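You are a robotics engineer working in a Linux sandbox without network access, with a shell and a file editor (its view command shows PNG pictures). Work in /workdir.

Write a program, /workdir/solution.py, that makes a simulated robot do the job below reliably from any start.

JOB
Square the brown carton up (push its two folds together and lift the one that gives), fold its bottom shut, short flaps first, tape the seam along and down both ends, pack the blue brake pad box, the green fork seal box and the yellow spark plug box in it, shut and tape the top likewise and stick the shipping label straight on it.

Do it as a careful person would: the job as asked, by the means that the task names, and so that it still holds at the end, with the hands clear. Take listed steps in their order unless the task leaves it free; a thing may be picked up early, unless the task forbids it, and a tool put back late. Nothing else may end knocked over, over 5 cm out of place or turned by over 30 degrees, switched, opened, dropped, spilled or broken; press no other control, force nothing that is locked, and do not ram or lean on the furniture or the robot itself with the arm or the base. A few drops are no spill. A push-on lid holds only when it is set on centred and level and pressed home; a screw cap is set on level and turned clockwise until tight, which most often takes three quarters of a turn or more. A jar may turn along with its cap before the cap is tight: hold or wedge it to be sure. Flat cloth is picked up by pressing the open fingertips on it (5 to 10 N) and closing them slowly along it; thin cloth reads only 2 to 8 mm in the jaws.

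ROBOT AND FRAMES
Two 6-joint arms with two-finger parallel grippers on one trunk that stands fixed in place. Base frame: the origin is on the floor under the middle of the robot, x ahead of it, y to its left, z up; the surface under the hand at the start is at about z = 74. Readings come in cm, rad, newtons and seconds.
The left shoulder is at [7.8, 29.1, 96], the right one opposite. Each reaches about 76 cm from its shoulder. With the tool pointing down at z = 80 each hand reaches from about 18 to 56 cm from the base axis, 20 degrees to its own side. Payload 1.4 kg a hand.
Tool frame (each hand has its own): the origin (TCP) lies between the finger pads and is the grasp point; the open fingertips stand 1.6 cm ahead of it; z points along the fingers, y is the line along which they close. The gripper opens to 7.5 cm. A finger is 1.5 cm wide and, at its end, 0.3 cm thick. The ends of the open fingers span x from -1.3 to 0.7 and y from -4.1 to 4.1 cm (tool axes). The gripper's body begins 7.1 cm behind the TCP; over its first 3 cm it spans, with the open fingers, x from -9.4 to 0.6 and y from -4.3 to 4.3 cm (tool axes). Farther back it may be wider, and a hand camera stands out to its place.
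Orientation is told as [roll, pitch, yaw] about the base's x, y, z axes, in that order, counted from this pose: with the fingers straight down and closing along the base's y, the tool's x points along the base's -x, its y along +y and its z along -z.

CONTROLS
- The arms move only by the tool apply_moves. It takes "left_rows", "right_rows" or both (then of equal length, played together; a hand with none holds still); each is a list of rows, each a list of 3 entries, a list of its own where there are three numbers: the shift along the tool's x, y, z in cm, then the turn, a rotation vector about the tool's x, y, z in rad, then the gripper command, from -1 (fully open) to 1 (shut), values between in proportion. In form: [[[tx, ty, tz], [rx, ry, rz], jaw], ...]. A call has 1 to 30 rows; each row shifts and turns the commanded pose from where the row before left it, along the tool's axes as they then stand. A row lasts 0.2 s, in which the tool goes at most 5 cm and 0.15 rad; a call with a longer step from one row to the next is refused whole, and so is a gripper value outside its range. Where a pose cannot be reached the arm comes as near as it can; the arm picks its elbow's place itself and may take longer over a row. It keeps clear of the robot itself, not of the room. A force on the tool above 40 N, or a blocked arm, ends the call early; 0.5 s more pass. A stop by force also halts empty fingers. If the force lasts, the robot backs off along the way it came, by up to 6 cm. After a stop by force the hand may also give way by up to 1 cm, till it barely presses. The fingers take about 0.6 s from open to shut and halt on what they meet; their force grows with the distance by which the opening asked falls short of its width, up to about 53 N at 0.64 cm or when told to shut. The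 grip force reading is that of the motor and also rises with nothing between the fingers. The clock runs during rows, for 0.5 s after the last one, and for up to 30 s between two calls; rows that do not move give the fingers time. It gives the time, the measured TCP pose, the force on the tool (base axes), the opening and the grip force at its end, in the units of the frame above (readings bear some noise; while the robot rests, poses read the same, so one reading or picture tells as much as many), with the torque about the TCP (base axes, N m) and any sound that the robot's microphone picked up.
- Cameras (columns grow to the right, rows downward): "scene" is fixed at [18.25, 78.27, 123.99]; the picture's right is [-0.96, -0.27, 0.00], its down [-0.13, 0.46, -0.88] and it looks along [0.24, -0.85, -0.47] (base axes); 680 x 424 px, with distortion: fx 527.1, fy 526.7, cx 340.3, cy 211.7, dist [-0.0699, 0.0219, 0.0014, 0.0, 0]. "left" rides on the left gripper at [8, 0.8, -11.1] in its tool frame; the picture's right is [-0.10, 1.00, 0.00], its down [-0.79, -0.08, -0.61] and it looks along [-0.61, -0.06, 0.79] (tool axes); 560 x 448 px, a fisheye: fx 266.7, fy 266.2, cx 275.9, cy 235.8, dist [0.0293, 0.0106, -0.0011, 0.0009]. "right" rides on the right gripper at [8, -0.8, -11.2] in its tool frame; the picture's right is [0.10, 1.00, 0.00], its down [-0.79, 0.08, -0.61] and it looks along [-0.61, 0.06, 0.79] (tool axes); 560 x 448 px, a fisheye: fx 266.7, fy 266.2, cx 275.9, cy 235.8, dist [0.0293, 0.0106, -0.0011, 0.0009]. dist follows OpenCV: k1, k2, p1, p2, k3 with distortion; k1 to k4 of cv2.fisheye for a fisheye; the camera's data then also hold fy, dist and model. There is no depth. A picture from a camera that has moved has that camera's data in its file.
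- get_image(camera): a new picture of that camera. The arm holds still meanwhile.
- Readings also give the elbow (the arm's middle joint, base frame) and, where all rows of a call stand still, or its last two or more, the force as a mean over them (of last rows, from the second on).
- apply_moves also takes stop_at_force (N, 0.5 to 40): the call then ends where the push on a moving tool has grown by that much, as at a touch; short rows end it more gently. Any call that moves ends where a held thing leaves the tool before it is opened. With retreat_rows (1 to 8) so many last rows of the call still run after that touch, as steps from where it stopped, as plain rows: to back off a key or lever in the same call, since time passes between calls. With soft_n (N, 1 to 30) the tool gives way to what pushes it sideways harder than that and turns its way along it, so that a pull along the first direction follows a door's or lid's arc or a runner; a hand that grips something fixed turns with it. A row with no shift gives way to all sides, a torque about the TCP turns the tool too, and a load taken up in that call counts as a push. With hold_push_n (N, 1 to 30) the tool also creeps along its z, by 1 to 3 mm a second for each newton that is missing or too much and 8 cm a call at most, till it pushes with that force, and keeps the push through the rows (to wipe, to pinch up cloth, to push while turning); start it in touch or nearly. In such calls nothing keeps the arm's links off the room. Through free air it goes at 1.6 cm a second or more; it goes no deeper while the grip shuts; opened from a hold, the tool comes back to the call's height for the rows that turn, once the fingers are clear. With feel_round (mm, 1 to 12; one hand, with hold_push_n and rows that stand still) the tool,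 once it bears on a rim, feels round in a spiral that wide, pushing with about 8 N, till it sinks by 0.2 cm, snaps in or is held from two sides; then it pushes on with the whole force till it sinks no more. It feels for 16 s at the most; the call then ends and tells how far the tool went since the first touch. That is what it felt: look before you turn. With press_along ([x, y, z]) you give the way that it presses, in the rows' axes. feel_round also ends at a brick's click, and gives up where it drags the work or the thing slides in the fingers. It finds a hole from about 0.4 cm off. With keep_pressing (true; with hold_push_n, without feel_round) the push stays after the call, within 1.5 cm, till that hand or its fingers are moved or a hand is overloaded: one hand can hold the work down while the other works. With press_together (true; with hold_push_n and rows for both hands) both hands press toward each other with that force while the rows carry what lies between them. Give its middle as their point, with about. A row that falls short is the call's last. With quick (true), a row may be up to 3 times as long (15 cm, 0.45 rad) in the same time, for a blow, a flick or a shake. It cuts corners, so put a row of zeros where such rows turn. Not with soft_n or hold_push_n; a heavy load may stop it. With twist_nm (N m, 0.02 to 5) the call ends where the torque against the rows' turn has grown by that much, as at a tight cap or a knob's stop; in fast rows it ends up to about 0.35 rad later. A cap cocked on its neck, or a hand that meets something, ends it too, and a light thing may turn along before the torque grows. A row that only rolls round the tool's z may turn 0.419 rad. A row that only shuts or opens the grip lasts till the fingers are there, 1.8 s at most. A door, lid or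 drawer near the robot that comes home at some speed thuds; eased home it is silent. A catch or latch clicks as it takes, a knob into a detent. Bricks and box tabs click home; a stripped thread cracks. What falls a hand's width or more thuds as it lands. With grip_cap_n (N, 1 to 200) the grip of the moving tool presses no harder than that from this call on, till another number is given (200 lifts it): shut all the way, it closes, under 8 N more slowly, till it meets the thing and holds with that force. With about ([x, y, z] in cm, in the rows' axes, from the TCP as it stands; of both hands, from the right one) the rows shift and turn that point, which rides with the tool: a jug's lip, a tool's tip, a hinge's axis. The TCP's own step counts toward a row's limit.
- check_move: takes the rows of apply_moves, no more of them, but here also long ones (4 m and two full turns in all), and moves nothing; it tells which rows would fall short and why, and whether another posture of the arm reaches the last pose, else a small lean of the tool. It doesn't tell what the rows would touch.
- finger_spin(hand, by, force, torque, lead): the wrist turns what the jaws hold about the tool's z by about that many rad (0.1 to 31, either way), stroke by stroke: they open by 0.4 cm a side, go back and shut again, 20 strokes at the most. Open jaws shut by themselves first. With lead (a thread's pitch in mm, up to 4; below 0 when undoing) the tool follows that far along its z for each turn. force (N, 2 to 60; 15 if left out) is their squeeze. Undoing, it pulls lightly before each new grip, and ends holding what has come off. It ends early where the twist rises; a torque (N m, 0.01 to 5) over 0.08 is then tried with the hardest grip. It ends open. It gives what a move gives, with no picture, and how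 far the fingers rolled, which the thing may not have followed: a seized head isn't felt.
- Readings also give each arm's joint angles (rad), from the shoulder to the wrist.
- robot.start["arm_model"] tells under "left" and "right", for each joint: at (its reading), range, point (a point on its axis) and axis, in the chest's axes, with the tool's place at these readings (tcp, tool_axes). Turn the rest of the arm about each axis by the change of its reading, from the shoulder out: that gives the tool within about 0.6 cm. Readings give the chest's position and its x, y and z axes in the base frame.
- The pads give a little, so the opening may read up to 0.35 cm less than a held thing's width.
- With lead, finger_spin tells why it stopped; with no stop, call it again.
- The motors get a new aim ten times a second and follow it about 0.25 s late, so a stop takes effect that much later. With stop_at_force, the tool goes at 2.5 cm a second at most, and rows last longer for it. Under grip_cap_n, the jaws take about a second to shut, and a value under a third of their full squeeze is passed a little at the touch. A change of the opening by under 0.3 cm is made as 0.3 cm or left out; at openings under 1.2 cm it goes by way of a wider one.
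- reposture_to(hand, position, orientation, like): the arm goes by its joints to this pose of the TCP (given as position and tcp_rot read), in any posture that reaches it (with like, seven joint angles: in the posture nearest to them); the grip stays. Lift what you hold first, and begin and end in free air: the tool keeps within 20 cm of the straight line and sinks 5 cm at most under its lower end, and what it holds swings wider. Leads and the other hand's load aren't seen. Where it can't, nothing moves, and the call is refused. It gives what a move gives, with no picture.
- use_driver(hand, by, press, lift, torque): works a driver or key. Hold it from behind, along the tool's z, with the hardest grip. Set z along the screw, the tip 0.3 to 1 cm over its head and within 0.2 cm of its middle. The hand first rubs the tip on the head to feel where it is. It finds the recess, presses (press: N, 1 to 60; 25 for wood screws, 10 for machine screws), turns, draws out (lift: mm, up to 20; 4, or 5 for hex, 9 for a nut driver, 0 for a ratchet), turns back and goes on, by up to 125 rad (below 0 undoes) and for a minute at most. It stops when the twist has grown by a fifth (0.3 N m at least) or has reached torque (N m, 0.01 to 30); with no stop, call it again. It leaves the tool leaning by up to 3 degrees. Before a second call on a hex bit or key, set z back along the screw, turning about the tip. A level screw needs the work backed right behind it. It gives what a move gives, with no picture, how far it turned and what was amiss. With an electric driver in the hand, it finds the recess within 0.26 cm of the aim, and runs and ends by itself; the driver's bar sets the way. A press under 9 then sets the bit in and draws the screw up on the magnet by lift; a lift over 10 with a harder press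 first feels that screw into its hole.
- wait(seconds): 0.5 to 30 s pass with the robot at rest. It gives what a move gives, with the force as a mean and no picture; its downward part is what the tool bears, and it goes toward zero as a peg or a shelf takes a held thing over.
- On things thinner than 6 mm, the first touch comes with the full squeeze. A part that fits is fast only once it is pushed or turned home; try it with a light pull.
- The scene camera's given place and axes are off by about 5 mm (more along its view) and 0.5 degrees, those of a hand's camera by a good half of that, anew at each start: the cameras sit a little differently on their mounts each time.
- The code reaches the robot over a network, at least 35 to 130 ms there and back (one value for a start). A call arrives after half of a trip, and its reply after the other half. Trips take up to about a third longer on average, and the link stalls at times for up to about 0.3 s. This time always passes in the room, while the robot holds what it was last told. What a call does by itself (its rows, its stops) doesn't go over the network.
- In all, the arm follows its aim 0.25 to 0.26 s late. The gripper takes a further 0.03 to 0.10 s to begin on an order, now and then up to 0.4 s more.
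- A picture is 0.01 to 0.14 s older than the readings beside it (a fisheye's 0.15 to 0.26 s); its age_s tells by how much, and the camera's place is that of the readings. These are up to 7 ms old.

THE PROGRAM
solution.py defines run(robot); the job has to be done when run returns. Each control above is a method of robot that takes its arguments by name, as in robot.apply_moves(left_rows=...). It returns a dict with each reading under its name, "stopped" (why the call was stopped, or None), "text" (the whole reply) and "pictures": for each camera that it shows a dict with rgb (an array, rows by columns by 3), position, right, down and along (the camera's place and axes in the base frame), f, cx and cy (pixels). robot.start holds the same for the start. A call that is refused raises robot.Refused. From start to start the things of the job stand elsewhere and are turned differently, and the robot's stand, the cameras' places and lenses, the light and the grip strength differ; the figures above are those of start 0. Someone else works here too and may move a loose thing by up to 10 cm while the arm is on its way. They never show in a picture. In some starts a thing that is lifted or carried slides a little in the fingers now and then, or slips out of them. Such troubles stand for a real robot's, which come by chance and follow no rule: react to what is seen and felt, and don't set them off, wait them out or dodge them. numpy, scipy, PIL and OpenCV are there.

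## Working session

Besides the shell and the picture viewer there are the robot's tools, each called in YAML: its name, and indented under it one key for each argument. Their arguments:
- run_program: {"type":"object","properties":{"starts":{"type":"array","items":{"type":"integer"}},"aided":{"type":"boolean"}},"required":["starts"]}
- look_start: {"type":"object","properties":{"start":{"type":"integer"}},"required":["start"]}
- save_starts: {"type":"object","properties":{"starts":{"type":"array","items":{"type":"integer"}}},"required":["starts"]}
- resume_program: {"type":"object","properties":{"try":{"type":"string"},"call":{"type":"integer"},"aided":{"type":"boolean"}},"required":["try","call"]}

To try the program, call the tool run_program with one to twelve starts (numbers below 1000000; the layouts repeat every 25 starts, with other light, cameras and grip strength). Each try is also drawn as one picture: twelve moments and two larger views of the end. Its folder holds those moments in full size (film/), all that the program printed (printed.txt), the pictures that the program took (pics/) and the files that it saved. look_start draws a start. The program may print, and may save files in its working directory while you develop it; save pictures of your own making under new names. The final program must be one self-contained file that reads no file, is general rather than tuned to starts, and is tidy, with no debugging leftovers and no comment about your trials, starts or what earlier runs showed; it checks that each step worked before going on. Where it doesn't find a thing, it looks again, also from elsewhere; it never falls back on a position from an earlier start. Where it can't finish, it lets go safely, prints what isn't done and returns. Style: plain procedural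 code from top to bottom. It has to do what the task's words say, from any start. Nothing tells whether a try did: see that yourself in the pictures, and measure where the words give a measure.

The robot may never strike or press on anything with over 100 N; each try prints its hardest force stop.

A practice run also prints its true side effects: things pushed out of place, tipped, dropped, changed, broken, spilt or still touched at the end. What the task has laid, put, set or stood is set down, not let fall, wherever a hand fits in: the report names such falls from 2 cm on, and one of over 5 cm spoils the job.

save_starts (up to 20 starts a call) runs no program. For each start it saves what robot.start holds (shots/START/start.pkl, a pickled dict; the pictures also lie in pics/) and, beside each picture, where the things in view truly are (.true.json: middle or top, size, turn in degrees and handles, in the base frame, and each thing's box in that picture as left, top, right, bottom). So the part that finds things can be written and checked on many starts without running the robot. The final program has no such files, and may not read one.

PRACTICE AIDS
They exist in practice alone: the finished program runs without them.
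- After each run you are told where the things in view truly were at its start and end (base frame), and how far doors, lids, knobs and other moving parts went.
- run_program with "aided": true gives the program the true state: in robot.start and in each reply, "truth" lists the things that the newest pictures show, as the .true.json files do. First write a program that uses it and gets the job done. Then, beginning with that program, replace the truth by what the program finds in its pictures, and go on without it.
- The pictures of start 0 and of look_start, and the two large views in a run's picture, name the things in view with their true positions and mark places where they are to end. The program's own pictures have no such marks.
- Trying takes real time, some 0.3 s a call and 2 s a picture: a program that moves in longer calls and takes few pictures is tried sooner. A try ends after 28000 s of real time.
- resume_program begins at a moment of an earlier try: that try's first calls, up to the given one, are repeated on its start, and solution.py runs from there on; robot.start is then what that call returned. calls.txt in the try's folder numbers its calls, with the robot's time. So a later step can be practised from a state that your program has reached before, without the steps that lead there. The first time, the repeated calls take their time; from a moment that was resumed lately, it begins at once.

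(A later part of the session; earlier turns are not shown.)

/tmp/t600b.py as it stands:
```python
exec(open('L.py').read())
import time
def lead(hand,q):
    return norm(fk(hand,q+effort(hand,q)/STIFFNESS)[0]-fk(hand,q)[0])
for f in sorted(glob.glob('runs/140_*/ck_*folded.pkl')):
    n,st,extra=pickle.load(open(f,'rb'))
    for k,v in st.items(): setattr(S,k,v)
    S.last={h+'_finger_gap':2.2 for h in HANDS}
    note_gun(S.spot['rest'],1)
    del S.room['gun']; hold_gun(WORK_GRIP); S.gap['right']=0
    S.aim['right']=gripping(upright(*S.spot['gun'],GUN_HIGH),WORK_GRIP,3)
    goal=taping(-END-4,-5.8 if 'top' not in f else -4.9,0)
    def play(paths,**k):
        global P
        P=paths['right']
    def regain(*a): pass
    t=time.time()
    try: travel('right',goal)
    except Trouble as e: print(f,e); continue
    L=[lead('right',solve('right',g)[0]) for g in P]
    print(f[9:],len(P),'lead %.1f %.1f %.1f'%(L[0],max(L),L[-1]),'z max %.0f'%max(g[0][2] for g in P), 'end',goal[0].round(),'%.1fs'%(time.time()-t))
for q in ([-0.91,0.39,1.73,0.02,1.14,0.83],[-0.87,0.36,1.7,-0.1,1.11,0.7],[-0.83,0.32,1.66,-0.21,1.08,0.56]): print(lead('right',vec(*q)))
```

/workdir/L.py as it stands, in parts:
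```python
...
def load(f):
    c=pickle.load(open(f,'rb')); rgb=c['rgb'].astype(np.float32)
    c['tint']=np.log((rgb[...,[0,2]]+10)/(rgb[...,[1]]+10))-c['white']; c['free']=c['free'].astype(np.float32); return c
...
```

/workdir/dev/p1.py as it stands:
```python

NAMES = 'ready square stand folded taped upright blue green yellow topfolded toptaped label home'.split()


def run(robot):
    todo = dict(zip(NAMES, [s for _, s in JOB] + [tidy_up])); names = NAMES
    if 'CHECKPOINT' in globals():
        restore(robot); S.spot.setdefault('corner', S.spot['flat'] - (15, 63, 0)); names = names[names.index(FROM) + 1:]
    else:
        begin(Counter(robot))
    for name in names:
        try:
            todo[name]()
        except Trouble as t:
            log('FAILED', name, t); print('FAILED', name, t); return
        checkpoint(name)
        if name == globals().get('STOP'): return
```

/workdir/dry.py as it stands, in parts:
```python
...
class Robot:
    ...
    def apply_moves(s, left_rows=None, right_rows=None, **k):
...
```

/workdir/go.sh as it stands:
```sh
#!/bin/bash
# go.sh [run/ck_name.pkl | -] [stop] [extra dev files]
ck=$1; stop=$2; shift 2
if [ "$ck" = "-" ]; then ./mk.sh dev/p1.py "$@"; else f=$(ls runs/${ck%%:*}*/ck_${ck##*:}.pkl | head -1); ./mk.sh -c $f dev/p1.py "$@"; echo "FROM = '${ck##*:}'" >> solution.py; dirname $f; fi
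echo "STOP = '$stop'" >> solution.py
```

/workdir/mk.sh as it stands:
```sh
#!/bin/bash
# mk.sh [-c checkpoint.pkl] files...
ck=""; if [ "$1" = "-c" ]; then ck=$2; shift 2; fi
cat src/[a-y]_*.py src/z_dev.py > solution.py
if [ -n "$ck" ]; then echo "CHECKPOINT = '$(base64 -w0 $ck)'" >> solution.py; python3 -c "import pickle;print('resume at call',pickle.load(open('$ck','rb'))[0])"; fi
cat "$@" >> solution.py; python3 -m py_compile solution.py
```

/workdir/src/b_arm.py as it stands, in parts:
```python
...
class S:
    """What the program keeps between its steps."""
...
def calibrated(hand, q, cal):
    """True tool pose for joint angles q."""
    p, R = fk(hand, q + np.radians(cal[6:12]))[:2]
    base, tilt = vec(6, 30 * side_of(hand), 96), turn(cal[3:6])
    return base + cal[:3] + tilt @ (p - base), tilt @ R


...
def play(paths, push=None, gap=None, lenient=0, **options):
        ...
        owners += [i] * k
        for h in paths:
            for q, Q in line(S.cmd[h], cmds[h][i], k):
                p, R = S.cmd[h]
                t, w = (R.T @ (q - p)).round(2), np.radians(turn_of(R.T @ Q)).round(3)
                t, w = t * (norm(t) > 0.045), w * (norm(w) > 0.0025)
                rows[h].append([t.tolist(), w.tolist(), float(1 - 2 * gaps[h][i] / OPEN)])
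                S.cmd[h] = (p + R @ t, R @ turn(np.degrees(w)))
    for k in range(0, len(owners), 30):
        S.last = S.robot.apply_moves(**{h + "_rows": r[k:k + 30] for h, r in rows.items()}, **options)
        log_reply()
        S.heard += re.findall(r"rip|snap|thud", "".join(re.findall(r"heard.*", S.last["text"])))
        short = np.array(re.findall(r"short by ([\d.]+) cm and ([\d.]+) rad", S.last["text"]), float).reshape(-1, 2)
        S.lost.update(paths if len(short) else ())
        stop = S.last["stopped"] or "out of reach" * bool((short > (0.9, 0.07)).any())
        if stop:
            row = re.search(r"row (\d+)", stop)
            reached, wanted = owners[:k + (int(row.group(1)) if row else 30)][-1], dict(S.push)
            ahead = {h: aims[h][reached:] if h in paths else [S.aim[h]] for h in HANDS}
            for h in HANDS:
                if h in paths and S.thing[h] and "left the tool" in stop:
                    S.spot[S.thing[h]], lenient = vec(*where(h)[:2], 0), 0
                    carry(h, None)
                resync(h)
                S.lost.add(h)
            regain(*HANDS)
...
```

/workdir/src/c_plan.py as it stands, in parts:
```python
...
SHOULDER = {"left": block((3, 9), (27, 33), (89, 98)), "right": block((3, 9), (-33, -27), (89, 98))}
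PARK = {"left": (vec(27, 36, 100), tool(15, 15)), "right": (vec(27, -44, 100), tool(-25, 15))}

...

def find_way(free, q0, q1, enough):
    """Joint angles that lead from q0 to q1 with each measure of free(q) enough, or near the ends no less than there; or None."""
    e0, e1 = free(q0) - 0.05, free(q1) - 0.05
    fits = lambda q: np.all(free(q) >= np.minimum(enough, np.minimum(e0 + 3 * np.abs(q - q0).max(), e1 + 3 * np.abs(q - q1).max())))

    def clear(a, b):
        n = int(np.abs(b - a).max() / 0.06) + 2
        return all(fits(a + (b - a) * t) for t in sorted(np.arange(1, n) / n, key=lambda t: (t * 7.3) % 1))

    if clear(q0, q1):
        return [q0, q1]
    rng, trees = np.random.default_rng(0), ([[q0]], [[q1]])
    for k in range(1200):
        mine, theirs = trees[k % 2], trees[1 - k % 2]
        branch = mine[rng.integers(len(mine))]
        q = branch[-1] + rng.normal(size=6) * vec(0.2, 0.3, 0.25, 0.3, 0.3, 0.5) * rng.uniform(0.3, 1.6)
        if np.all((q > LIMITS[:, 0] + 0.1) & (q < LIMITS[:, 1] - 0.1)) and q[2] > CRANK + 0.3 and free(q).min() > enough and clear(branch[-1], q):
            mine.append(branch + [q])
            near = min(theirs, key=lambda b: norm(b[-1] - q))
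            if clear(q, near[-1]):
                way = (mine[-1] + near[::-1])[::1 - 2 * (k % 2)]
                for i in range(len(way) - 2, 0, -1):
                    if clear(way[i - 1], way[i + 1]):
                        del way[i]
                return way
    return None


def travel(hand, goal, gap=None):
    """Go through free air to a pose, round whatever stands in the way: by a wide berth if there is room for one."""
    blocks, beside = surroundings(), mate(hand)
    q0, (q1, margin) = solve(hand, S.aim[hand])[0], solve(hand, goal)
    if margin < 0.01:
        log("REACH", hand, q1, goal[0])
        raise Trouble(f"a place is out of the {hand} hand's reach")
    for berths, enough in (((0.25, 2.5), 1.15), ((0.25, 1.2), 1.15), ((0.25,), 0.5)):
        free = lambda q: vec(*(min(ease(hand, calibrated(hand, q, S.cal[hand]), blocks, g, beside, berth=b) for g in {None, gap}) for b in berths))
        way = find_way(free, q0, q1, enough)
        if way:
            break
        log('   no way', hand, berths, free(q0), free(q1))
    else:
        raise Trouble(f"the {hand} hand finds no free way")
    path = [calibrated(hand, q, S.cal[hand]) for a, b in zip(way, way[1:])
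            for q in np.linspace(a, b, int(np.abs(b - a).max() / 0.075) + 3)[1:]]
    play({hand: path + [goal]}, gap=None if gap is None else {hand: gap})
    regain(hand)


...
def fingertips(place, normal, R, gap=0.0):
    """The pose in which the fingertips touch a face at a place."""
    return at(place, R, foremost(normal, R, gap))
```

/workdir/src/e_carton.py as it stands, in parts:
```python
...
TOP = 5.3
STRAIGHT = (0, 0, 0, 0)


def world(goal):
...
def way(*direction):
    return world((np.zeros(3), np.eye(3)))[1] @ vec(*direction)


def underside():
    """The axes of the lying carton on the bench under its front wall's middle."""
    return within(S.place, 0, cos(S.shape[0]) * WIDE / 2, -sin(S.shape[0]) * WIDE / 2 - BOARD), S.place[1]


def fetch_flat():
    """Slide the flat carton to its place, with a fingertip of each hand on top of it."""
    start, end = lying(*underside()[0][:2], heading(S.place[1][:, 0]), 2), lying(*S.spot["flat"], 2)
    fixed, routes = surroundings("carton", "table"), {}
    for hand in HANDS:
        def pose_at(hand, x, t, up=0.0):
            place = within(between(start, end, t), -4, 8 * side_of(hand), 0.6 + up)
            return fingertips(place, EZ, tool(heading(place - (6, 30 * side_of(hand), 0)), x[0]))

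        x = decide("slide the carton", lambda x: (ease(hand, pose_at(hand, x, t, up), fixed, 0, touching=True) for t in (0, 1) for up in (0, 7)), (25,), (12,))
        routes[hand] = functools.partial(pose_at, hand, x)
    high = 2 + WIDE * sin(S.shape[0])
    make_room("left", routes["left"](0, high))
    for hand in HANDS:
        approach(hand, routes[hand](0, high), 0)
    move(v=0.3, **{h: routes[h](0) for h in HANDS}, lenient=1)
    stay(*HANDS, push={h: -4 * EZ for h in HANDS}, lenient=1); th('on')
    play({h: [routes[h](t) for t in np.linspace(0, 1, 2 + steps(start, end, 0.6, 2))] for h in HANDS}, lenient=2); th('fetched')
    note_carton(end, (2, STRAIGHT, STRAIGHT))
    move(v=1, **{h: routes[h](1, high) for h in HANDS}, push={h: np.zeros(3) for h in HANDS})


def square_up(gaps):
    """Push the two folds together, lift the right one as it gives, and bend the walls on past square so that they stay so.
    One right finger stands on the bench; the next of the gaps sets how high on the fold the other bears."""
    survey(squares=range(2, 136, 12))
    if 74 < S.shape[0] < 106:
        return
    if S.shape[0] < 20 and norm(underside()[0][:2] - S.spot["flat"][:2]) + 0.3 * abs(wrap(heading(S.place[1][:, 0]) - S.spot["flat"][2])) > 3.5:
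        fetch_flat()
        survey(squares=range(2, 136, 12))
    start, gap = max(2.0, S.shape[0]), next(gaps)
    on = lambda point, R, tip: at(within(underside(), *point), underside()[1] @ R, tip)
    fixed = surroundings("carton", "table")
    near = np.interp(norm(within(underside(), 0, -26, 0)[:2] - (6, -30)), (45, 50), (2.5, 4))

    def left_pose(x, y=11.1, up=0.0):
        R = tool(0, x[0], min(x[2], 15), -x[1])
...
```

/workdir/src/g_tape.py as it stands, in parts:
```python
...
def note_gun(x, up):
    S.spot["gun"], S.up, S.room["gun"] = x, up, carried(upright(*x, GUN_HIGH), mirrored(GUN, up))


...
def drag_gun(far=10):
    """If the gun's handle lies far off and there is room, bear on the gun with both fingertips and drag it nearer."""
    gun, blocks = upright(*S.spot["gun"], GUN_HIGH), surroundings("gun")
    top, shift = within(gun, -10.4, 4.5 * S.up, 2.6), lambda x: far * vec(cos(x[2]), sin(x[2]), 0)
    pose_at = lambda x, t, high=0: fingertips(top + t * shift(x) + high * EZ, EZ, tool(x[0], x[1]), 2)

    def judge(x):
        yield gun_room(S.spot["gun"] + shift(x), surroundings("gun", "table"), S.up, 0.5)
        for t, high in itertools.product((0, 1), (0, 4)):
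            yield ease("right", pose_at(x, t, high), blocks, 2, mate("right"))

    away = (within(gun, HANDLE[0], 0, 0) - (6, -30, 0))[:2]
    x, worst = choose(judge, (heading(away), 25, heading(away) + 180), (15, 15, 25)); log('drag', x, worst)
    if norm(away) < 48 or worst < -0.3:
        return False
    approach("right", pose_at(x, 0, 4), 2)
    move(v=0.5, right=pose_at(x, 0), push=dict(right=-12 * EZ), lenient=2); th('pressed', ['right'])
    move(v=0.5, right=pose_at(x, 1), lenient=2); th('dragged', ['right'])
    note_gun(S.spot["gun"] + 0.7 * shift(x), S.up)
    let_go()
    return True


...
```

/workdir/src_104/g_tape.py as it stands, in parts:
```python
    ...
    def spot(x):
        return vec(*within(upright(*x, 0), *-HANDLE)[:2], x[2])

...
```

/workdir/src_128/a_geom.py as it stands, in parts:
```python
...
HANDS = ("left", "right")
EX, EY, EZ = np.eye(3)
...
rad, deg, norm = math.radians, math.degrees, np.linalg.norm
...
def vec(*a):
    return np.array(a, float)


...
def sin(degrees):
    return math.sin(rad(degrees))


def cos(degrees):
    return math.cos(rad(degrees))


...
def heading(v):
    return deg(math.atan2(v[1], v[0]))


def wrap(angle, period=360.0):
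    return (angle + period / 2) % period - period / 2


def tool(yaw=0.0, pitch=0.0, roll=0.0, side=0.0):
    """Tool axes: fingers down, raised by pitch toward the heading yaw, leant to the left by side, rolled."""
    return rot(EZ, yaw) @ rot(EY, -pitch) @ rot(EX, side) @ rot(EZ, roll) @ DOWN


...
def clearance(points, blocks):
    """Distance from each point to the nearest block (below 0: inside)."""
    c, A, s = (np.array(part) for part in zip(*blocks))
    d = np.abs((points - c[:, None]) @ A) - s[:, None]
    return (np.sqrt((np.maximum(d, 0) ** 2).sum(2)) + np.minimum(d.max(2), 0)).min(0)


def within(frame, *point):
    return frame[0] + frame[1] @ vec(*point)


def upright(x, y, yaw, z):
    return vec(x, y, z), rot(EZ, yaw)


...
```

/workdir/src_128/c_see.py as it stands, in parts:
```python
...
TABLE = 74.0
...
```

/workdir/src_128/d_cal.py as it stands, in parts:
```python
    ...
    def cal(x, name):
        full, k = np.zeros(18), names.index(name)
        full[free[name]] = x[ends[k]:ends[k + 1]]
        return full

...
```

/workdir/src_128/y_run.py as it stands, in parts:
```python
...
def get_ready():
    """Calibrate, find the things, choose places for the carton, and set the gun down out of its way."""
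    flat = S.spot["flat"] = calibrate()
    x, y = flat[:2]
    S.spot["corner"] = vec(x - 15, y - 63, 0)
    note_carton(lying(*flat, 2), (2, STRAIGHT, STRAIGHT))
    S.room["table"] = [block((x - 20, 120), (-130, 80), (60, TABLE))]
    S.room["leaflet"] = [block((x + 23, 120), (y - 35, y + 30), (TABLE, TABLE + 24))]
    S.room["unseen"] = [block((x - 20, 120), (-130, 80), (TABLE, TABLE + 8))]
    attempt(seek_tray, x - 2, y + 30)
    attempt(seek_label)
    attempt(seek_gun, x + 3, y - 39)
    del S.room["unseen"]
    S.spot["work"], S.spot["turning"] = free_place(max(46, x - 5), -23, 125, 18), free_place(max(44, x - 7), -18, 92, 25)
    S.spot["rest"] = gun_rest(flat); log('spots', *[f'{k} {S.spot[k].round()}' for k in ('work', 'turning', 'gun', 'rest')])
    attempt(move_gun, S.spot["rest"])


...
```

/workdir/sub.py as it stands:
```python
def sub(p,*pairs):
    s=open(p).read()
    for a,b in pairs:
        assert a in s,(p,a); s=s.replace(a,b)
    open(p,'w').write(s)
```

```bash
cd /workdir; cp -r src src_140; cat > /tmp/e.py <<'E'
from sub import sub
sub('src/c_plan.py',
('''    """Joint angles that lead from q0 to q1 with each measure of free(q) enough, or near the ends no less than there; or None."""''',
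 '''    """Joint angles that lead from q0 to q1 with each measure of free(q) enough, or near the ends no less than there; or None.
    Two trees of random steps are grown till they meet; of several ways found so, the shortest is taken."""'''),
('''    rng, trees = np.random.default_rng(0), ([[q0]], [[q1]])
    for k in range(1200):
''','''    rng, trees, ways = np.random.default_rng(0), ([[q0]], [[q1]]), []
    for k in itertools.takewhile(lambda k: k < 1200 - 200 * len(ways), itertools.count()):
'''),
('''                return way
    return None
''','''                trees, ways = ([[q0]], [[q1]]), ways + [way]
    return min(ways, key=lambda way: norm(np.diff(way, axis=0) * LEVERS, axis=1).sum(), default=None)
'''),
('''PARK = {''','''LEVERS = vec(50, 50, 45, 30, 20, 8)     # how far each joint moves the hand, cm per rad
PARK = {'''))
sub('src/b_arm.py',
('''    for k in range(0, len(owners), 30):
        S.last = S.robot.apply_moves(**{h + "_rows": r[k:k + 30] for h, r in rows.items()}, **options)
''','''    # An arm that trails its command by much at the end of a call counts as blocked, so calls end where it trails little.
    trails, cuts = [max(6.0, *(norm(cmds[h][i][0] - aims[h][i][0]) for h in paths)) for i in owners], [0]
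    while len(owners) - cuts[-1] > 30:
        cuts.append(min(range(cuts[-1] + 30, cuts[-1] + 10, -1), key=lambda k: round(trails[k - 1])))
    for k, end in itertools.pairwise(cuts + [len(owners)]):
        S.last = S.robot.apply_moves(**{h + "_rows": r[k:end] for h, r in rows.items()}, **options)
'''),
('''owners[:k + (int(row.group(1)) if row else 30)][-1]''','''owners[:k + int(row.group(1)) if row else end][-1]'''))
sub('src/e_carton.py',
('''def fetch_flat():''','''def fold_room(base):
    """The room for the left finger between the tray and the flat carton on these axes."""
    return clearance(np.array([within(base, x, 11.1, 0.5) for x in (-8, -6, -4, -2)]), S.room["tray"]).min()


def fetch_flat():'''),
('''    if S.shape[0] < 20 and norm(underside()[0][:2] - S.spot["flat"][:2]) + 0.3 * abs(wrap(heading(S.place[1][:, 0]) - S.spot["flat"][2])) > 3.5:
''','''    astray = norm(underside()[0][:2] - S.spot["flat"][:2]) + 0.3 * abs(wrap(heading(S.place[1][:, 0]) - S.spot["flat"][2]))
    if S.shape[0] < 20 and (astray > 3.5 or fold_room(underside()) < FOLD_ROOM):
'''),
('''STRAIGHT = (0, 0, 0, 0)
''','''STRAIGHT = (0, 0, 0, 0)
FOLD_ROOM = 3.1
'''))
sub('src/y_run.py',
('''    del S.room["unseen"]
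''','''    del S.room["unseen"]
    room = fold_room(upright(*flat, TABLE))
    if room < FOLD_ROOM:
        flat = S.spot["flat"] = flat - (0, FOLD_ROOM + 2 - room, 0)
'''))
sub('src/g_tape.py',
('''    top, shift = within(gun, -10.4, 4.5 * S.up, 2.6), lambda x: far * vec(cos(x[2]), sin(x[2]), 0)
    pose_at = lambda x, t, high=0: fingertips(top + t * shift(x) + high * EZ, EZ, tool(x[0], x[1]), 2)
''','''    top, shift = within(gun, -10.4, 4.5 * S.up, 2.6), lambda x: far * vec(cos(x[2]), sin(x[2]), 0)
    ahead = np.clip(norm(top[:2] - (6, -30)) - 64, 0, 4) / far
    pose_at = lambda x, t, high=0: fingertips(top + (t + ahead) * shift(x) + high * EZ, EZ, tool(x[0], x[1]), 2)
'''))
E
PYTHONPATH=. python3 /tmp/e.py; python3 /tmp/t600b.py; cat > /tmp/t603.py <<'E'
exec(open('L.py').read())
n,st,extra=pickle.load(open('runs/140_start603/ck_folded.pkl','rb'))
for k,v in st.items(): setattr(S,k,v)
S.last={h+'_finger_gap':7.5 for h in HANDS}; S.aim['left']=PARK['left']
def travel(*a,**k): pass
approach=move=let_go=th=travel
note_gun(vec(81.36,-36.99,95.64),1)
print(S.room['leaflet'], S.spot)
for k in range(3):
    print(drag_gun(), S.spot['gun'])
E
python3 /tmp/t603.py
```

```text
start600/ck_folded.pkl 37 lead 2.0 5.7 3.8 z max 125 end [ 56. -40. 106.] 2.5s
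start601/ck_folded.pkl 35 lead 2.5 6.0 3.5 z max 124 end [ 57. -39. 106.] 1.5s
start601/ck_topfolded.pkl 37 lead 2.5 4.6 3.3 z max 100 end [ 56. -38.  99.] 1.6s
start603/ck_folded.pkl 33 lead 2.7 5.2 3.8 z max 112 end [ 60. -38. 106.] 1.3s
start609/ck_folded.pkl 35 lead 2.4 6.2 3.7 z max 124 end [ 57. -39. 106.] 1.6s
start609/ck_topfolded.pkl 35 lead 2.4 6.2 3.6 z max 117 end [ 56. -39.  99.] 1.1s
start613/ck_folded.pkl 35 lead 2.6 4.5 3.6 z max 115 end [ 59. -37. 106.] 1.9s
start613/ck_topfolded.pkl 36 lead 2.7 4.7 3.6 z max 101 end [ 56. -39.  99.] 1.4s
start616/ck_folded.pkl 40 lead 2.4 3.4 3.4 z max 106 end [ 58. -39. 106.] 2.1s
start616/ck_topfolded.pkl 41 lead 2.3 4.2 3.3 z max 108 end [ 56. -39.  99.] 1.4s
start618/ck_folded.pkl 51 lead 2.4 4.0 3.4 z max 108 end [ 58. -39. 106.] 2.4s
start618/ck_topfolded.pkl 45 lead 2.5 4.4 3.4 z max 130 end [ 56. -39.  99.] 1.9s
start619/ck_folded.pkl 36 lead 2.6 3.4 3.4 z max 106 end [ 57. -38. 106.] 1.2s
start619/ck_topfolded.pkl 36 lead 2.6 4.4 3.3 z max 108 end [ 56. -39.  99.] 1.1s
start620/ck_folded.pkl 34 lead 2.4 6.1 3.8 z max 124 end [ 54. -39. 106.] 1.5s
start620/ck_topfolded.pkl 36 lead 2.5 4.7 3.7 z max 100 end [ 56. -38.  99.] 1.6s
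start621/ck_folded.pkl 35 lead 2.7 5.4 3.7 z max 126 end [ 59. -38. 106.] 1.7s
start621/ck_topfolded.pkl 33 lead 2.7 5.1 3.6 z max 119 end [ 58. -39.  99.] 1.5s
start622/ck_folded.pkl 43 lead 2.6 3.6 3.6 z max 106 end [ 58. -37. 106.] 1.6s
start622/ck_topfolded.pkl 36 lead 2.7 4.7 3.5 z max 101 end [ 56. -39.  99.] 1.5s
3.7198190505677946
4.132359278167231
4.575503775823519
[(array([ 97.82, -17.74,  86.  ]), array([[1., 0., 0.],
       [0., 1., 0.],
       [0., 0., 1.]]), array([22.18, 32.5 , 12.  ]))] {'flat': array([ 52.65, -15.24,  -0.3 ]), 'corner': array([ 37.65, -78.24,   0.  ]), 'label': array([ 63.55,  11.07, -15.7 ]), 'gun': array([ 81.36, -36.99,  95.64]), 'work': array([ 47.65, -23.  , 125.  ]), 'turning': array([ 45.65, -18.  ,  92.  ]), 'rest': array([ 60.27, -60.02,  28.73]), 'home': array([ 67.28, -57.77,  18.11])}
drag [-15.73  57.06 168.18] 1.0
True [ 74.51 -35.56  95.64]
drag [-17.46  42.   165.76] 1.0
True [ 67.72 -33.83  95.64]
drag [-19.59  33.48 186.25] 1.0
True [ 60.77 -34.6   95.64]
```

```bash
cd /workdir; cat > /tmp/e.py <<'E'
from sub import sub
sub('src/c_plan.py',
('''def find_way(free''','''def find_ways(free'''),
('''    """Joint angles that lead from q0 to q1 with each measure of free(q) enough, or near the ends no less than there; or None.
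    Two trees of random steps are grown till they meet; of several ways found so, the shortest is taken."""''',
'''    """Lists of joint angles that lead from q0 to q1 with each measure of free(q) enough, or near the ends no less than there.
    Unless the straight way is clear, two trees of random steps are grown till they meet, several times over."""'''),
('''        return [q0, q1]
''','''        return [[q0, q1]]
'''),
('''k < 1200 - 200 * len(ways)''','''k < 1200 - 150 * len(ways)'''),
('''    return min(ways, key=lambda way: norm(np.diff(way, axis=0) * LEVERS, axis=1).sum(), default=None)
''','''    return ways
'''),
('''LEVERS = vec(50, 50, 45, 30, 20, 8)     # how far each joint moves the hand, cm per rad
''',''),
('''        way = find_way(free, q0, q1, enough)
        if way:
''','''        ways = find_ways(free, q0, q1, enough)
        if ways:
'''),
('''    path = [calibrated(hand, q, S.cal[hand]) for a, b in zip(way, way[1:])
            for q in np.linspace(a, b, int(np.abs(b - a).max() / 0.075) + 3)[1:]]
''','''    paths = [[calibrated(hand, q, S.cal[hand]) for a, b in itertools.pairwise(way)
              for q in np.linspace(a, b, int(np.abs(b - a).max() / 0.075) + 3)[1:]] for way in ways]
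    path = min(paths, key=lambda path: norm(np.diff([p for p, _ in path], axis=0), axis=1).sum() + max(p[2] for p, _ in path))
'''),
('''    """Go through free air to a pose, round whatever stands in the way: by a wide berth if there is room for one."""''',
 '''    """Go through free air to a pose by a short, low way round whatever stands between: by a wide berth if there is room for one."""'''))
E
PYTHONPATH=. python3 /tmp/e.py; python3 /tmp/t600b.py; grep -n "find_way\b" src/*.py dev/dry*.py dry*.py 2>/dev/null
```

```text
start600/ck_folded.pkl 40 lead 1.9 4.5 3.8 z max 106 end [ 56. -40. 106.] 3.5s
start601/ck_folded.pkl 31 lead 2.4 3.5 3.5 z max 106 end [ 57. -39. 106.] 2.0s
start601/ck_topfolded.pkl 35 lead 2.5 3.3 3.3 z max 103 end [ 56. -38.  99.] 2.3s
start603/ck_folded.pkl 32 lead 2.7 4.4 3.8 z max 109 end [ 60. -38. 106.] 1.8s
start609/ck_folded.pkl 52 lead 2.4 5.6 3.7 z max 106 end [ 57. -39. 106.] 2.5s
start609/ck_topfolded.pkl 32 lead 2.4 3.6 3.6 z max 99 end [ 56. -39.  99.] 1.7s
start613/ck_folded.pkl 32 lead 2.6 3.6 3.6 z max 109 end [ 59. -37. 106.] 2.4s
start613/ck_topfolded.pkl 33 lead 2.6 3.7 3.6 z max 102 end [ 56. -39.  99.] 2.1s
start616/ck_folded.pkl 40 lead 2.4 3.4 3.4 z max 106 end [ 58. -39. 106.] 2.7s
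start616/ck_topfolded.pkl 41 lead 2.3 4.2 3.3 z max 108 end [ 56. -39.  99.] 2.2s
start618/ck_folded.pkl 51 lead 2.4 4.0 3.4 z max 108 end [ 58. -39. 106.] 3.3s
start618/ck_topfolded.pkl 47 lead 2.5 3.8 3.4 z max 113 end [ 56. -39.  99.] 2.4s
start619/ck_folded.pkl 44 lead 2.6 3.4 3.4 z max 106 end [ 57. -38. 106.] 1.6s
start619/ck_topfolded.pkl 32 lead 2.7 3.3 3.3 z max 99 end [ 56. -39.  99.] 1.5s
start620/ck_folded.pkl 31 lead 2.4 3.8 3.8 z max 106 end [ 54. -39. 106.] 2.2s
start620/ck_topfolded.pkl 35 lead 2.5 3.7 3.7 z max 103 end [ 56. -38.  99.] 2.3s
start621/ck_folded.pkl 35 lead 2.7 4.1 3.7 z max 121 end [ 59. -38. 106.] 2.5s
start621/ck_topfolded.pkl 40 lead 2.6 4.4 3.6 z max 104 end [ 58. -39.  99.] 2.1s
start622/ck_folded.pkl 43 lead 2.6 3.6 3.6 z max 106 end [ 58. -37. 106.] 1.9s
start622/ck_topfolded.pkl 40 lead 2.7 4.6 3.5 z max 103 end [ 56. -39.  99.] 2.5s
3.7198190505677946
4.132359278167231
4.575503775823519
```

```bash
cd /workdir; cat drysome.sh; ./drysome.sh 5 24 2>&1 | tail -12 | cut -c1-200; ./go.sh - home
```

```text
#!/bin/bash
# drysome.sh k... : dry-run some layouts on two cores
printf '%s\n' "$@" | xargs -P2 -I{} sh -c 'DRY=/tmp/dry{} OMP_NUM_THREADS=1 python3 dry.py {} | cut -c1-${W:-300}; cp /tmp/dry{}/log.txt /tmp/dry_{}.txt'
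5 ok 10 cpu 0 []
24 ok 10 cpu 0 []
```

```bash
cd /workdir; ./drysome.sh 5 24 2>&1 | tail -12 | cut -c1-200; grep -h "decide hold\|fetched\|spots" /tmp/dry_5.txt /tmp/dry_24.txt | cut -c1-150
```

```text
5 ok 565 cpu 314 []
24 ok 570 cpu 318 []
spots work [ 46. -26. 125.] turning [ 44. -24.  92.] gun [ 60. -66.  -8.] rest [ 50. -72.  18.]
decide hold the left fold [19.75 30.16 14.89] 1.0
spots work [ 46. -23. 125.] turning [ 44. -18.  92.] gun [ 60. -56.  -8.] rest [ 51. -59.  29.]
decide hold the left fold [14.94 31.79 14.62] 1.0
```

```bash
cd /workdir; cat > /tmp/e.py <<'E'
from sub import sub
sub('src/c_plan.py',
('''def find_ways(free, q0, q1, enough):''','''def find_ways(free, q0, q1, enough, most):'''),
('''till they meet, several times over."""''','''till they meet, at most that many times."""'''),
('''    for k in itertools.takewhile(lambda k: k < 1200 - 150 * len(ways), itertools.count()):
''','''    for k in itertools.takewhile(lambda k: k < 1200 * (1 - len(ways) / most), itertools.count()):
'''),
('''find_ways(free, q0, q1, enough)
''','''find_ways(free, q0, q1, enough, 8 if S.thing[hand] else 1)
'''))
E
PYTHONPATH=. python3 /tmp/e.py; ./go.sh - home;  ./drysome.sh 5 24 2>&1 | tail -12 | cut -c1-200
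```

```text
24 ok 583 cpu 104 []
5 ok 573 cpu 108 []
```

run_program:
  starts: [625,627,630,649,629,631,632,633,635,636,637,639]
  aided: true

```text
start 625: the program ran to its end; ended at 2129 s after 1070 calls; force stops 0; side effects: none; picture: runs/142_start625/film.png
truly, at the start (base frame, cm): brown carton middle [43.0, -7.0, 74.2], turned -90.0 degrees; blue brake pad box middle [37.5, 28.9, 75.8], turned 10.0 degrees; brown carton inside top [38.5, -7.0, 81.8], turned -90.0 degrees; green fork seal box middle [39.8, 14.1, 75.7], turned 9.0 degrees; yellow spark plug box middle [39.2, 21.6, 75.7], turned 11.0 degrees; shipping label middle [54.8, 21.4, 81.5], turned -84.0 degrees; orange spares tray middle [38.8, 21.5, 74.7], turned -80.0 degrees; brown carton left bottom flap middle [34.5, -3.5, 74.8], turned to 0.0 degrees (shut 90.0, open 0.0); brown carton front bottom flap middle [34.1, -7.0, 74.2], turned to 0.0 degrees (shut 90.0, open 0.0); brown carton left wall middle [43.0, -3.5, 74.8], turned to 2.0 degrees (shut 90.0, open 0.0); brown carton back bottom flap middle [34.1, -22.0, 75.1], turned to 0.0 degrees (shut 90.0, open 0.0); label feeder middle [57.3, 21.7, 77.7], turned -84.0 degrees; brown carton right bottom flap middle [34.5, -25.5, 74.4], turned to -0.0 degrees (shut 90.0, open 0.0); brown carton back wall middle [43.0, -22.0, 75.1], turned to 178.0 degrees (shut 90.0, open 0.0); brown carton left top flap middle [51.5, -3.5, 74.8], turned to 0.0 degrees (shut 90.0, open 0.0); brown carton right wall middle [43.0, -25.5, 74.4], turned to 2.0 degrees (shut 90.0, open 0.0)
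truly, at the end (base frame, cm): brown carton middle [52.5, -17.8, 79.2], turned -59.0 degrees; shipping label middle [43.6, -23.2, 84.5], turned -150.0 degrees; brown carton back top flap middle [42.8, -24.0, 84.3], turned to 90.3 degrees (shut 90.0, open 0.0); brown carton back wall middle [39.5, -26.0, 79.2], turned to 91.7 degrees (shut 90.0, open 0.0); red tape gun middle [42.9, -50.2, 76.9], turned -13.0 degrees; brown carton right top flap middle [49.7, -28.3, 83.9], turned to 90.0 degrees (shut 90.0, open 0.0); orange spares tray middle [38.8, 21.5, 74.7], turned -80.0 degrees; brown carton right wall middle [51.7, -31.5, 79.2], turned to 88.3 degrees (shut 90.0, open 0.0); brown carton left top flap middle [42.4, -15.5, 83.9], turned to 90.1 degrees (shut 90.0, open 0.0); brown carton front top flap middle [49.3, -19.7, 84.3], turned to 90.1 degrees (shut 90.0, open 0.0); brown carton back bottom flap middle [42.8, -24.0, 74.2], turned to 90.0 degrees (shut 90.0, open 0.0); brown carton left wall middle [40.3, -12.3, 79.2], turned to 88.3 degrees (shut 90.0, open 0.0); label feeder middle [57.3, 21.7, 77.7], turned -84.0 degrees
truly, parts that move: brown carton left bottom flap turns from 90 (shut) to 0 (open) degrees: 0 at the start, 0 to 156.7 on the way, 89.7 at the end; brown carton front bottom flap turns from 90 (shut) to 0 (open) degrees: 0 at the start, -1.4 to 90.5 on the way, 90 at the end; brown carton left wall turns from 90 (shut) to 0 (open) degrees: 2 at the start, 2 to 135 on the way, 88.3 at the end; brown carton back bottom flap turns from 90 (shut) to 0 (open) degrees: 0 at the start, -1.1 to 90.5 on the way, 90 at the end; brown carton right bottom flap turns from 90 (shut) to 0 (open) degrees: -0 at the start, -0 to 156.7 on the way,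 89.7 at the end; brown carton back wall turns from 90 (shut) to 0 (open) degrees: 178 at the start, 45 to 178 on the way, 91.7 at the end; brown carton left top flap turns from 90 (shut) to 0 (open) degrees: 0 at the start, 0 to 148.8 on the way, 90.1 at the end; brown carton right wall turns from 90 (shut) to 0 (open) degrees: 2 at the start, 2 to 135 on the way, 88.3 at the end

start 627: the program ran to its end; ended at 2102 s after 1095 calls; force stops 0; side effects: none; picture: runs/142_start627/film.png
truly, at the start (base frame, cm): brown carton middle [52.4, -21.5, 74.2], turned -89.0 degrees; blue brake pad box middle [45.4, 11.7, 75.8], turned 9.0 degrees; brown carton inside top [47.9, -21.6, 81.8], turned -89.0 degrees; green fork seal box middle [47.5, -3.1, 75.7], turned 8.0 degrees; yellow spark plug box middle [47.0, 4.3, 75.7], turned 11.0 degrees; shipping label middle [63.3, -2.6, 81.5], turned -87.0 degrees; brown carton left bottom flap middle [43.8, -18.2, 74.8], turned to 0.0 degrees (shut 90.0, open 0.0); brown carton front bottom flap middle [43.5, -21.7, 74.2], turned to 0.0 degrees (shut 90.0, open 0.0); brown carton back bottom flap middle [43.7, -36.7, 75.1], turned to 0.0 degrees (shut 90.0, open 0.0); brown carton left wall middle [52.3, -18.0, 74.8], turned to 2.0 degrees (shut 90.0, open 0.0); brown carton right bottom flap middle [44.2, -40.2, 74.4], turned to -0.0 degrees (shut 90.0, open 0.0); orange spares tray middle [46.6, 4.3, 74.7], turned -81.0 degrees; brown carton back wall middle [52.6, -36.5, 75.1], turned to 178.0 degrees (shut 90.0, open 0.0); brown carton left top flap middle [60.8, -17.9, 74.8], turned to 0.0 degrees (shut 90.0, open 0.0); brown carton right wall middle [52.7, -40.0, 74.4], turned to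 2.0 degrees (shut 90.0, open 0.0); brown carton front top flap middle [61.2, -21.4, 74.2], turned to 0.0 degrees (shut 90.0, open 0.0)
truly, at the end (base frame, cm): brown carton middle [53.1, -19.3, 79.2], turned -58.0 degrees; shipping label middle [44.5, -25.1, 84.5], turned -149.0 degrees; brown carton back top flap middle [43.6, -26.0, 84.3], turned to 90.3 degrees (shut 90.0, open 0.0); brown carton back wall middle [40.4, -28.0, 79.2], turned to 92.5 degrees (shut 90.0, open 0.0); brown carton right top flap middle [50.5, -30.0, 83.9], turned to 90.0 degrees (shut 90.0, open 0.0); brown carton right wall middle [52.7, -33.2, 79.2], turned to 87.5 degrees (shut 90.0, open 0.0); brown carton left top flap middle [43.0, -17.3, 83.9], turned to 90.2 degrees (shut 90.0, open 0.0); brown carton back bottom flap middle [43.6, -26.0, 74.2], turned to 90.0 degrees (shut 90.0, open 0.0); brown carton front top flap middle [49.8, -21.3, 84.3], turned to 90.2 degrees (shut 90.0, open 0.0); brown carton left wall middle [40.8, -14.2, 79.2], turned to 87.5 degrees (shut 90.0, open 0.0); brown carton left bottom flap middle [43.0, -17.3, 74.5], turned to 89.7 degrees (shut 90.0, open 0.0); red tape gun middle [55.6, -55.2, 76.9], turned -7.0 degrees
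truly, parts that move: brown carton left bottom flap turns from 90 (shut) to 0 (open) degrees: 0 at the start, 0 to 156.2 on the way, 89.7 at the end; brown carton front bottom flap turns from 90 (shut) to 0 (open) degrees: 0 at the start, -1.6 to 90.4 on the way, 90 at the end; brown carton back bottom flap turns from 90 (shut) to 0 (open) degrees: 0 at the start, -1.7 to 90.4 on the way, 90 at the end; brown carton left wall turns from 90 (shut) to 0 (open) degrees: 2 at the start, 2 to 132.9 on the way, 87.5 at the end; brown carton right bottom flap turns from 90 (shut) to 0 (open) degrees: -0 at the start, -0.3 to 155.5 on the way, 89.7 at the end; brown carton back wall turns from 90 (shut) to 0 (open) degrees: 178 at the start, 47.1 to 178 on the way, 92.5 at the end; brown carton left top flap turns from 90 (shut) to 0 (open) degrees: 0 at the start, 0 to 149.2 on the way, 90.2 at the end; brown carton right wall turns from 90 (shut) to 0 (open) degrees: 2 at the start, 2 to 132.9 on the way, 87.5 at the end

start 630: the program ran to its end; ended at 1638 s after 857 calls; force stops 0; side effects: blue brake pad box was let fall 2 cm into its place; picture: runs/142_start630/film.png
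truly, at the start (base frame, cm): brown carton middle [43.0, -22.0, 74.2], turned -90.0 degrees; blue brake pad box middle [38.1, 10.8, 75.8], turned -5.0 degrees; brown carton inside top [38.5, -22.0, 81.8], turned -90.0 degrees; green fork seal box middle [36.4, -4.0, 75.7], turned -6.0 degrees; yellow spark plug box middle [37.8, 3.3, 75.7], turned -4.0 degrees; shipping label middle [54.1, -2.1, 81.5], turned -100.0 degrees; orange spares tray middle [37.4, 3.3, 74.7], turned -95.0 degrees; brown carton left bottom flap middle [34.5, -18.5, 74.8], turned to 0.0 degrees (shut 90.0, open 0.0); brown carton front bottom flap middle [34.1, -22.0, 74.2], turned to 0.0 degrees (shut 90.0, open 0.0); brown carton back bottom flap middle [34.1, -37.0, 75.1], turned to 0.0 degrees (shut 90.0, open 0.0); brown carton left wall middle [43.0, -18.5, 74.8], turned to 2.0 degrees (shut 90.0, open 0.0); brown carton right bottom flap middle [34.5, -40.5, 74.4], turned to -0.0 degrees (shut 90.0, open 0.0); brown carton back wall middle [43.0, -37.0, 75.1], turned to 178.0 degrees (shut 90.0, open 0.0); label feeder middle [56.6, -2.5, 77.7], turned -100.0 degrees; brown carton right wall middle [43.0, -40.5, 74.4], turned to 2.0 degrees (shut 90.0, open 0.0); brown carton left top flap middle [51.5, -18.5, 74.8], turned to 0.0 degrees (shut 90.0, open 0.0)
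truly, at the end (base frame, cm): brown carton middle [52.0, -21.1, 79.2], turned -56.0 degrees; blue brake pad box middle [42.7, -51.7, 75.4], turned -18.0 degrees; brown carton inside top [45.7, -25.4, 74.8], turned -56.0 degrees; green fork seal box middle [36.4, -4.0, 75.7], turned -6.0 degrees; yellow spark plug box middle [37.8, 3.3, 75.7], turned -4.0 degrees; shipping label middle [54.1, -2.1, 81.5], turned -100.0 degrees; brown carton right wall middle [52.2, -34.9, 79.2], turned to 87.5 degrees (shut 90.0, open 0.0); brown carton right top flap middle [52.3, -35.0, 87.7], turned to -1.2 degrees (shut 90.0, open 0.0); brown carton back wall middle [39.7, -30.3, 79.2], turned to 92.5 degrees (shut 90.0, open 0.0); red tape gun middle [35.7, -71.2, 76.9], turned 17.0 degrees; brown carton back top flap middle [39.7, -30.3, 88.1], turned to -0.3 degrees (shut 90.0, open 0.0); brown carton right bottom flap middle [49.9, -31.9, 74.6], turned to 89.9 degrees (shut 90.0, open 0.0); brown carton back bottom flap middle [42.9, -28.2, 74.2], turned to 90.0 degrees (shut 90.0, open 0.0); brown carton front bottom flap middle [48.9, -23.3, 74.2], turned to 90.2 degrees (shut 90.0, open 0.0); brown carton left bottom flap middle [41.8, -19.5, 74.6], turned to 90.9 degrees (shut 90.0, open 0.0); brown carton front top flap middle [52.0, -21.1, 88.1], turned to 0.4 degrees (shut 90.0, open 0.0)
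truly, parts that move: brown carton left bottom flap turns from 90 (shut) to 0 (open) degrees: 0 at the start, -0.1 to 157.1 on the way, 90.9 at the end; brown carton front bottom flap turns from 90 (shut) to 0 (open) degrees: 0 at the start, -2.8 to 90.4 on the way, 90.2 at the end; brown carton back bottom flap turns from 90 (shut) to 0 (open) degrees: 0 at the start, -1.4 to 90.4 on the way, 90 at the end; brown carton left wall turns from 90 (shut) to 0 (open) degrees: 2 at the start, 2 to 135 on the way, 87.5 at the end; brown carton right bottom flap turns from 90 (shut) to 0 (open) degrees: -0 at the start, -0 to 155.5 on the way, 89.9 at the end; brown carton back wall turns from 90 (shut) to 0 (open) degrees: 178 at the start, 45 to 178 on the way, 92.5 at the end; brown carton right wall turns from 90 (shut) to 0 (open) degrees: 2 at the start, 2 to 135 on the way, 87.5 at the end; brown carton left top flap turns from 90 (shut) to 0 (open) degrees: 0 at the start, 0 to 0 on the way, -0 at the end
FAILED blue a move was stopped in row 5 (right hand): the held thing left the tool; the commanded pose is now the measured one

start 649: the program ran to its end; ended at 2103 s after 1065 calls; force stops 0; side effects: none; picture: runs/142_start649/film.png
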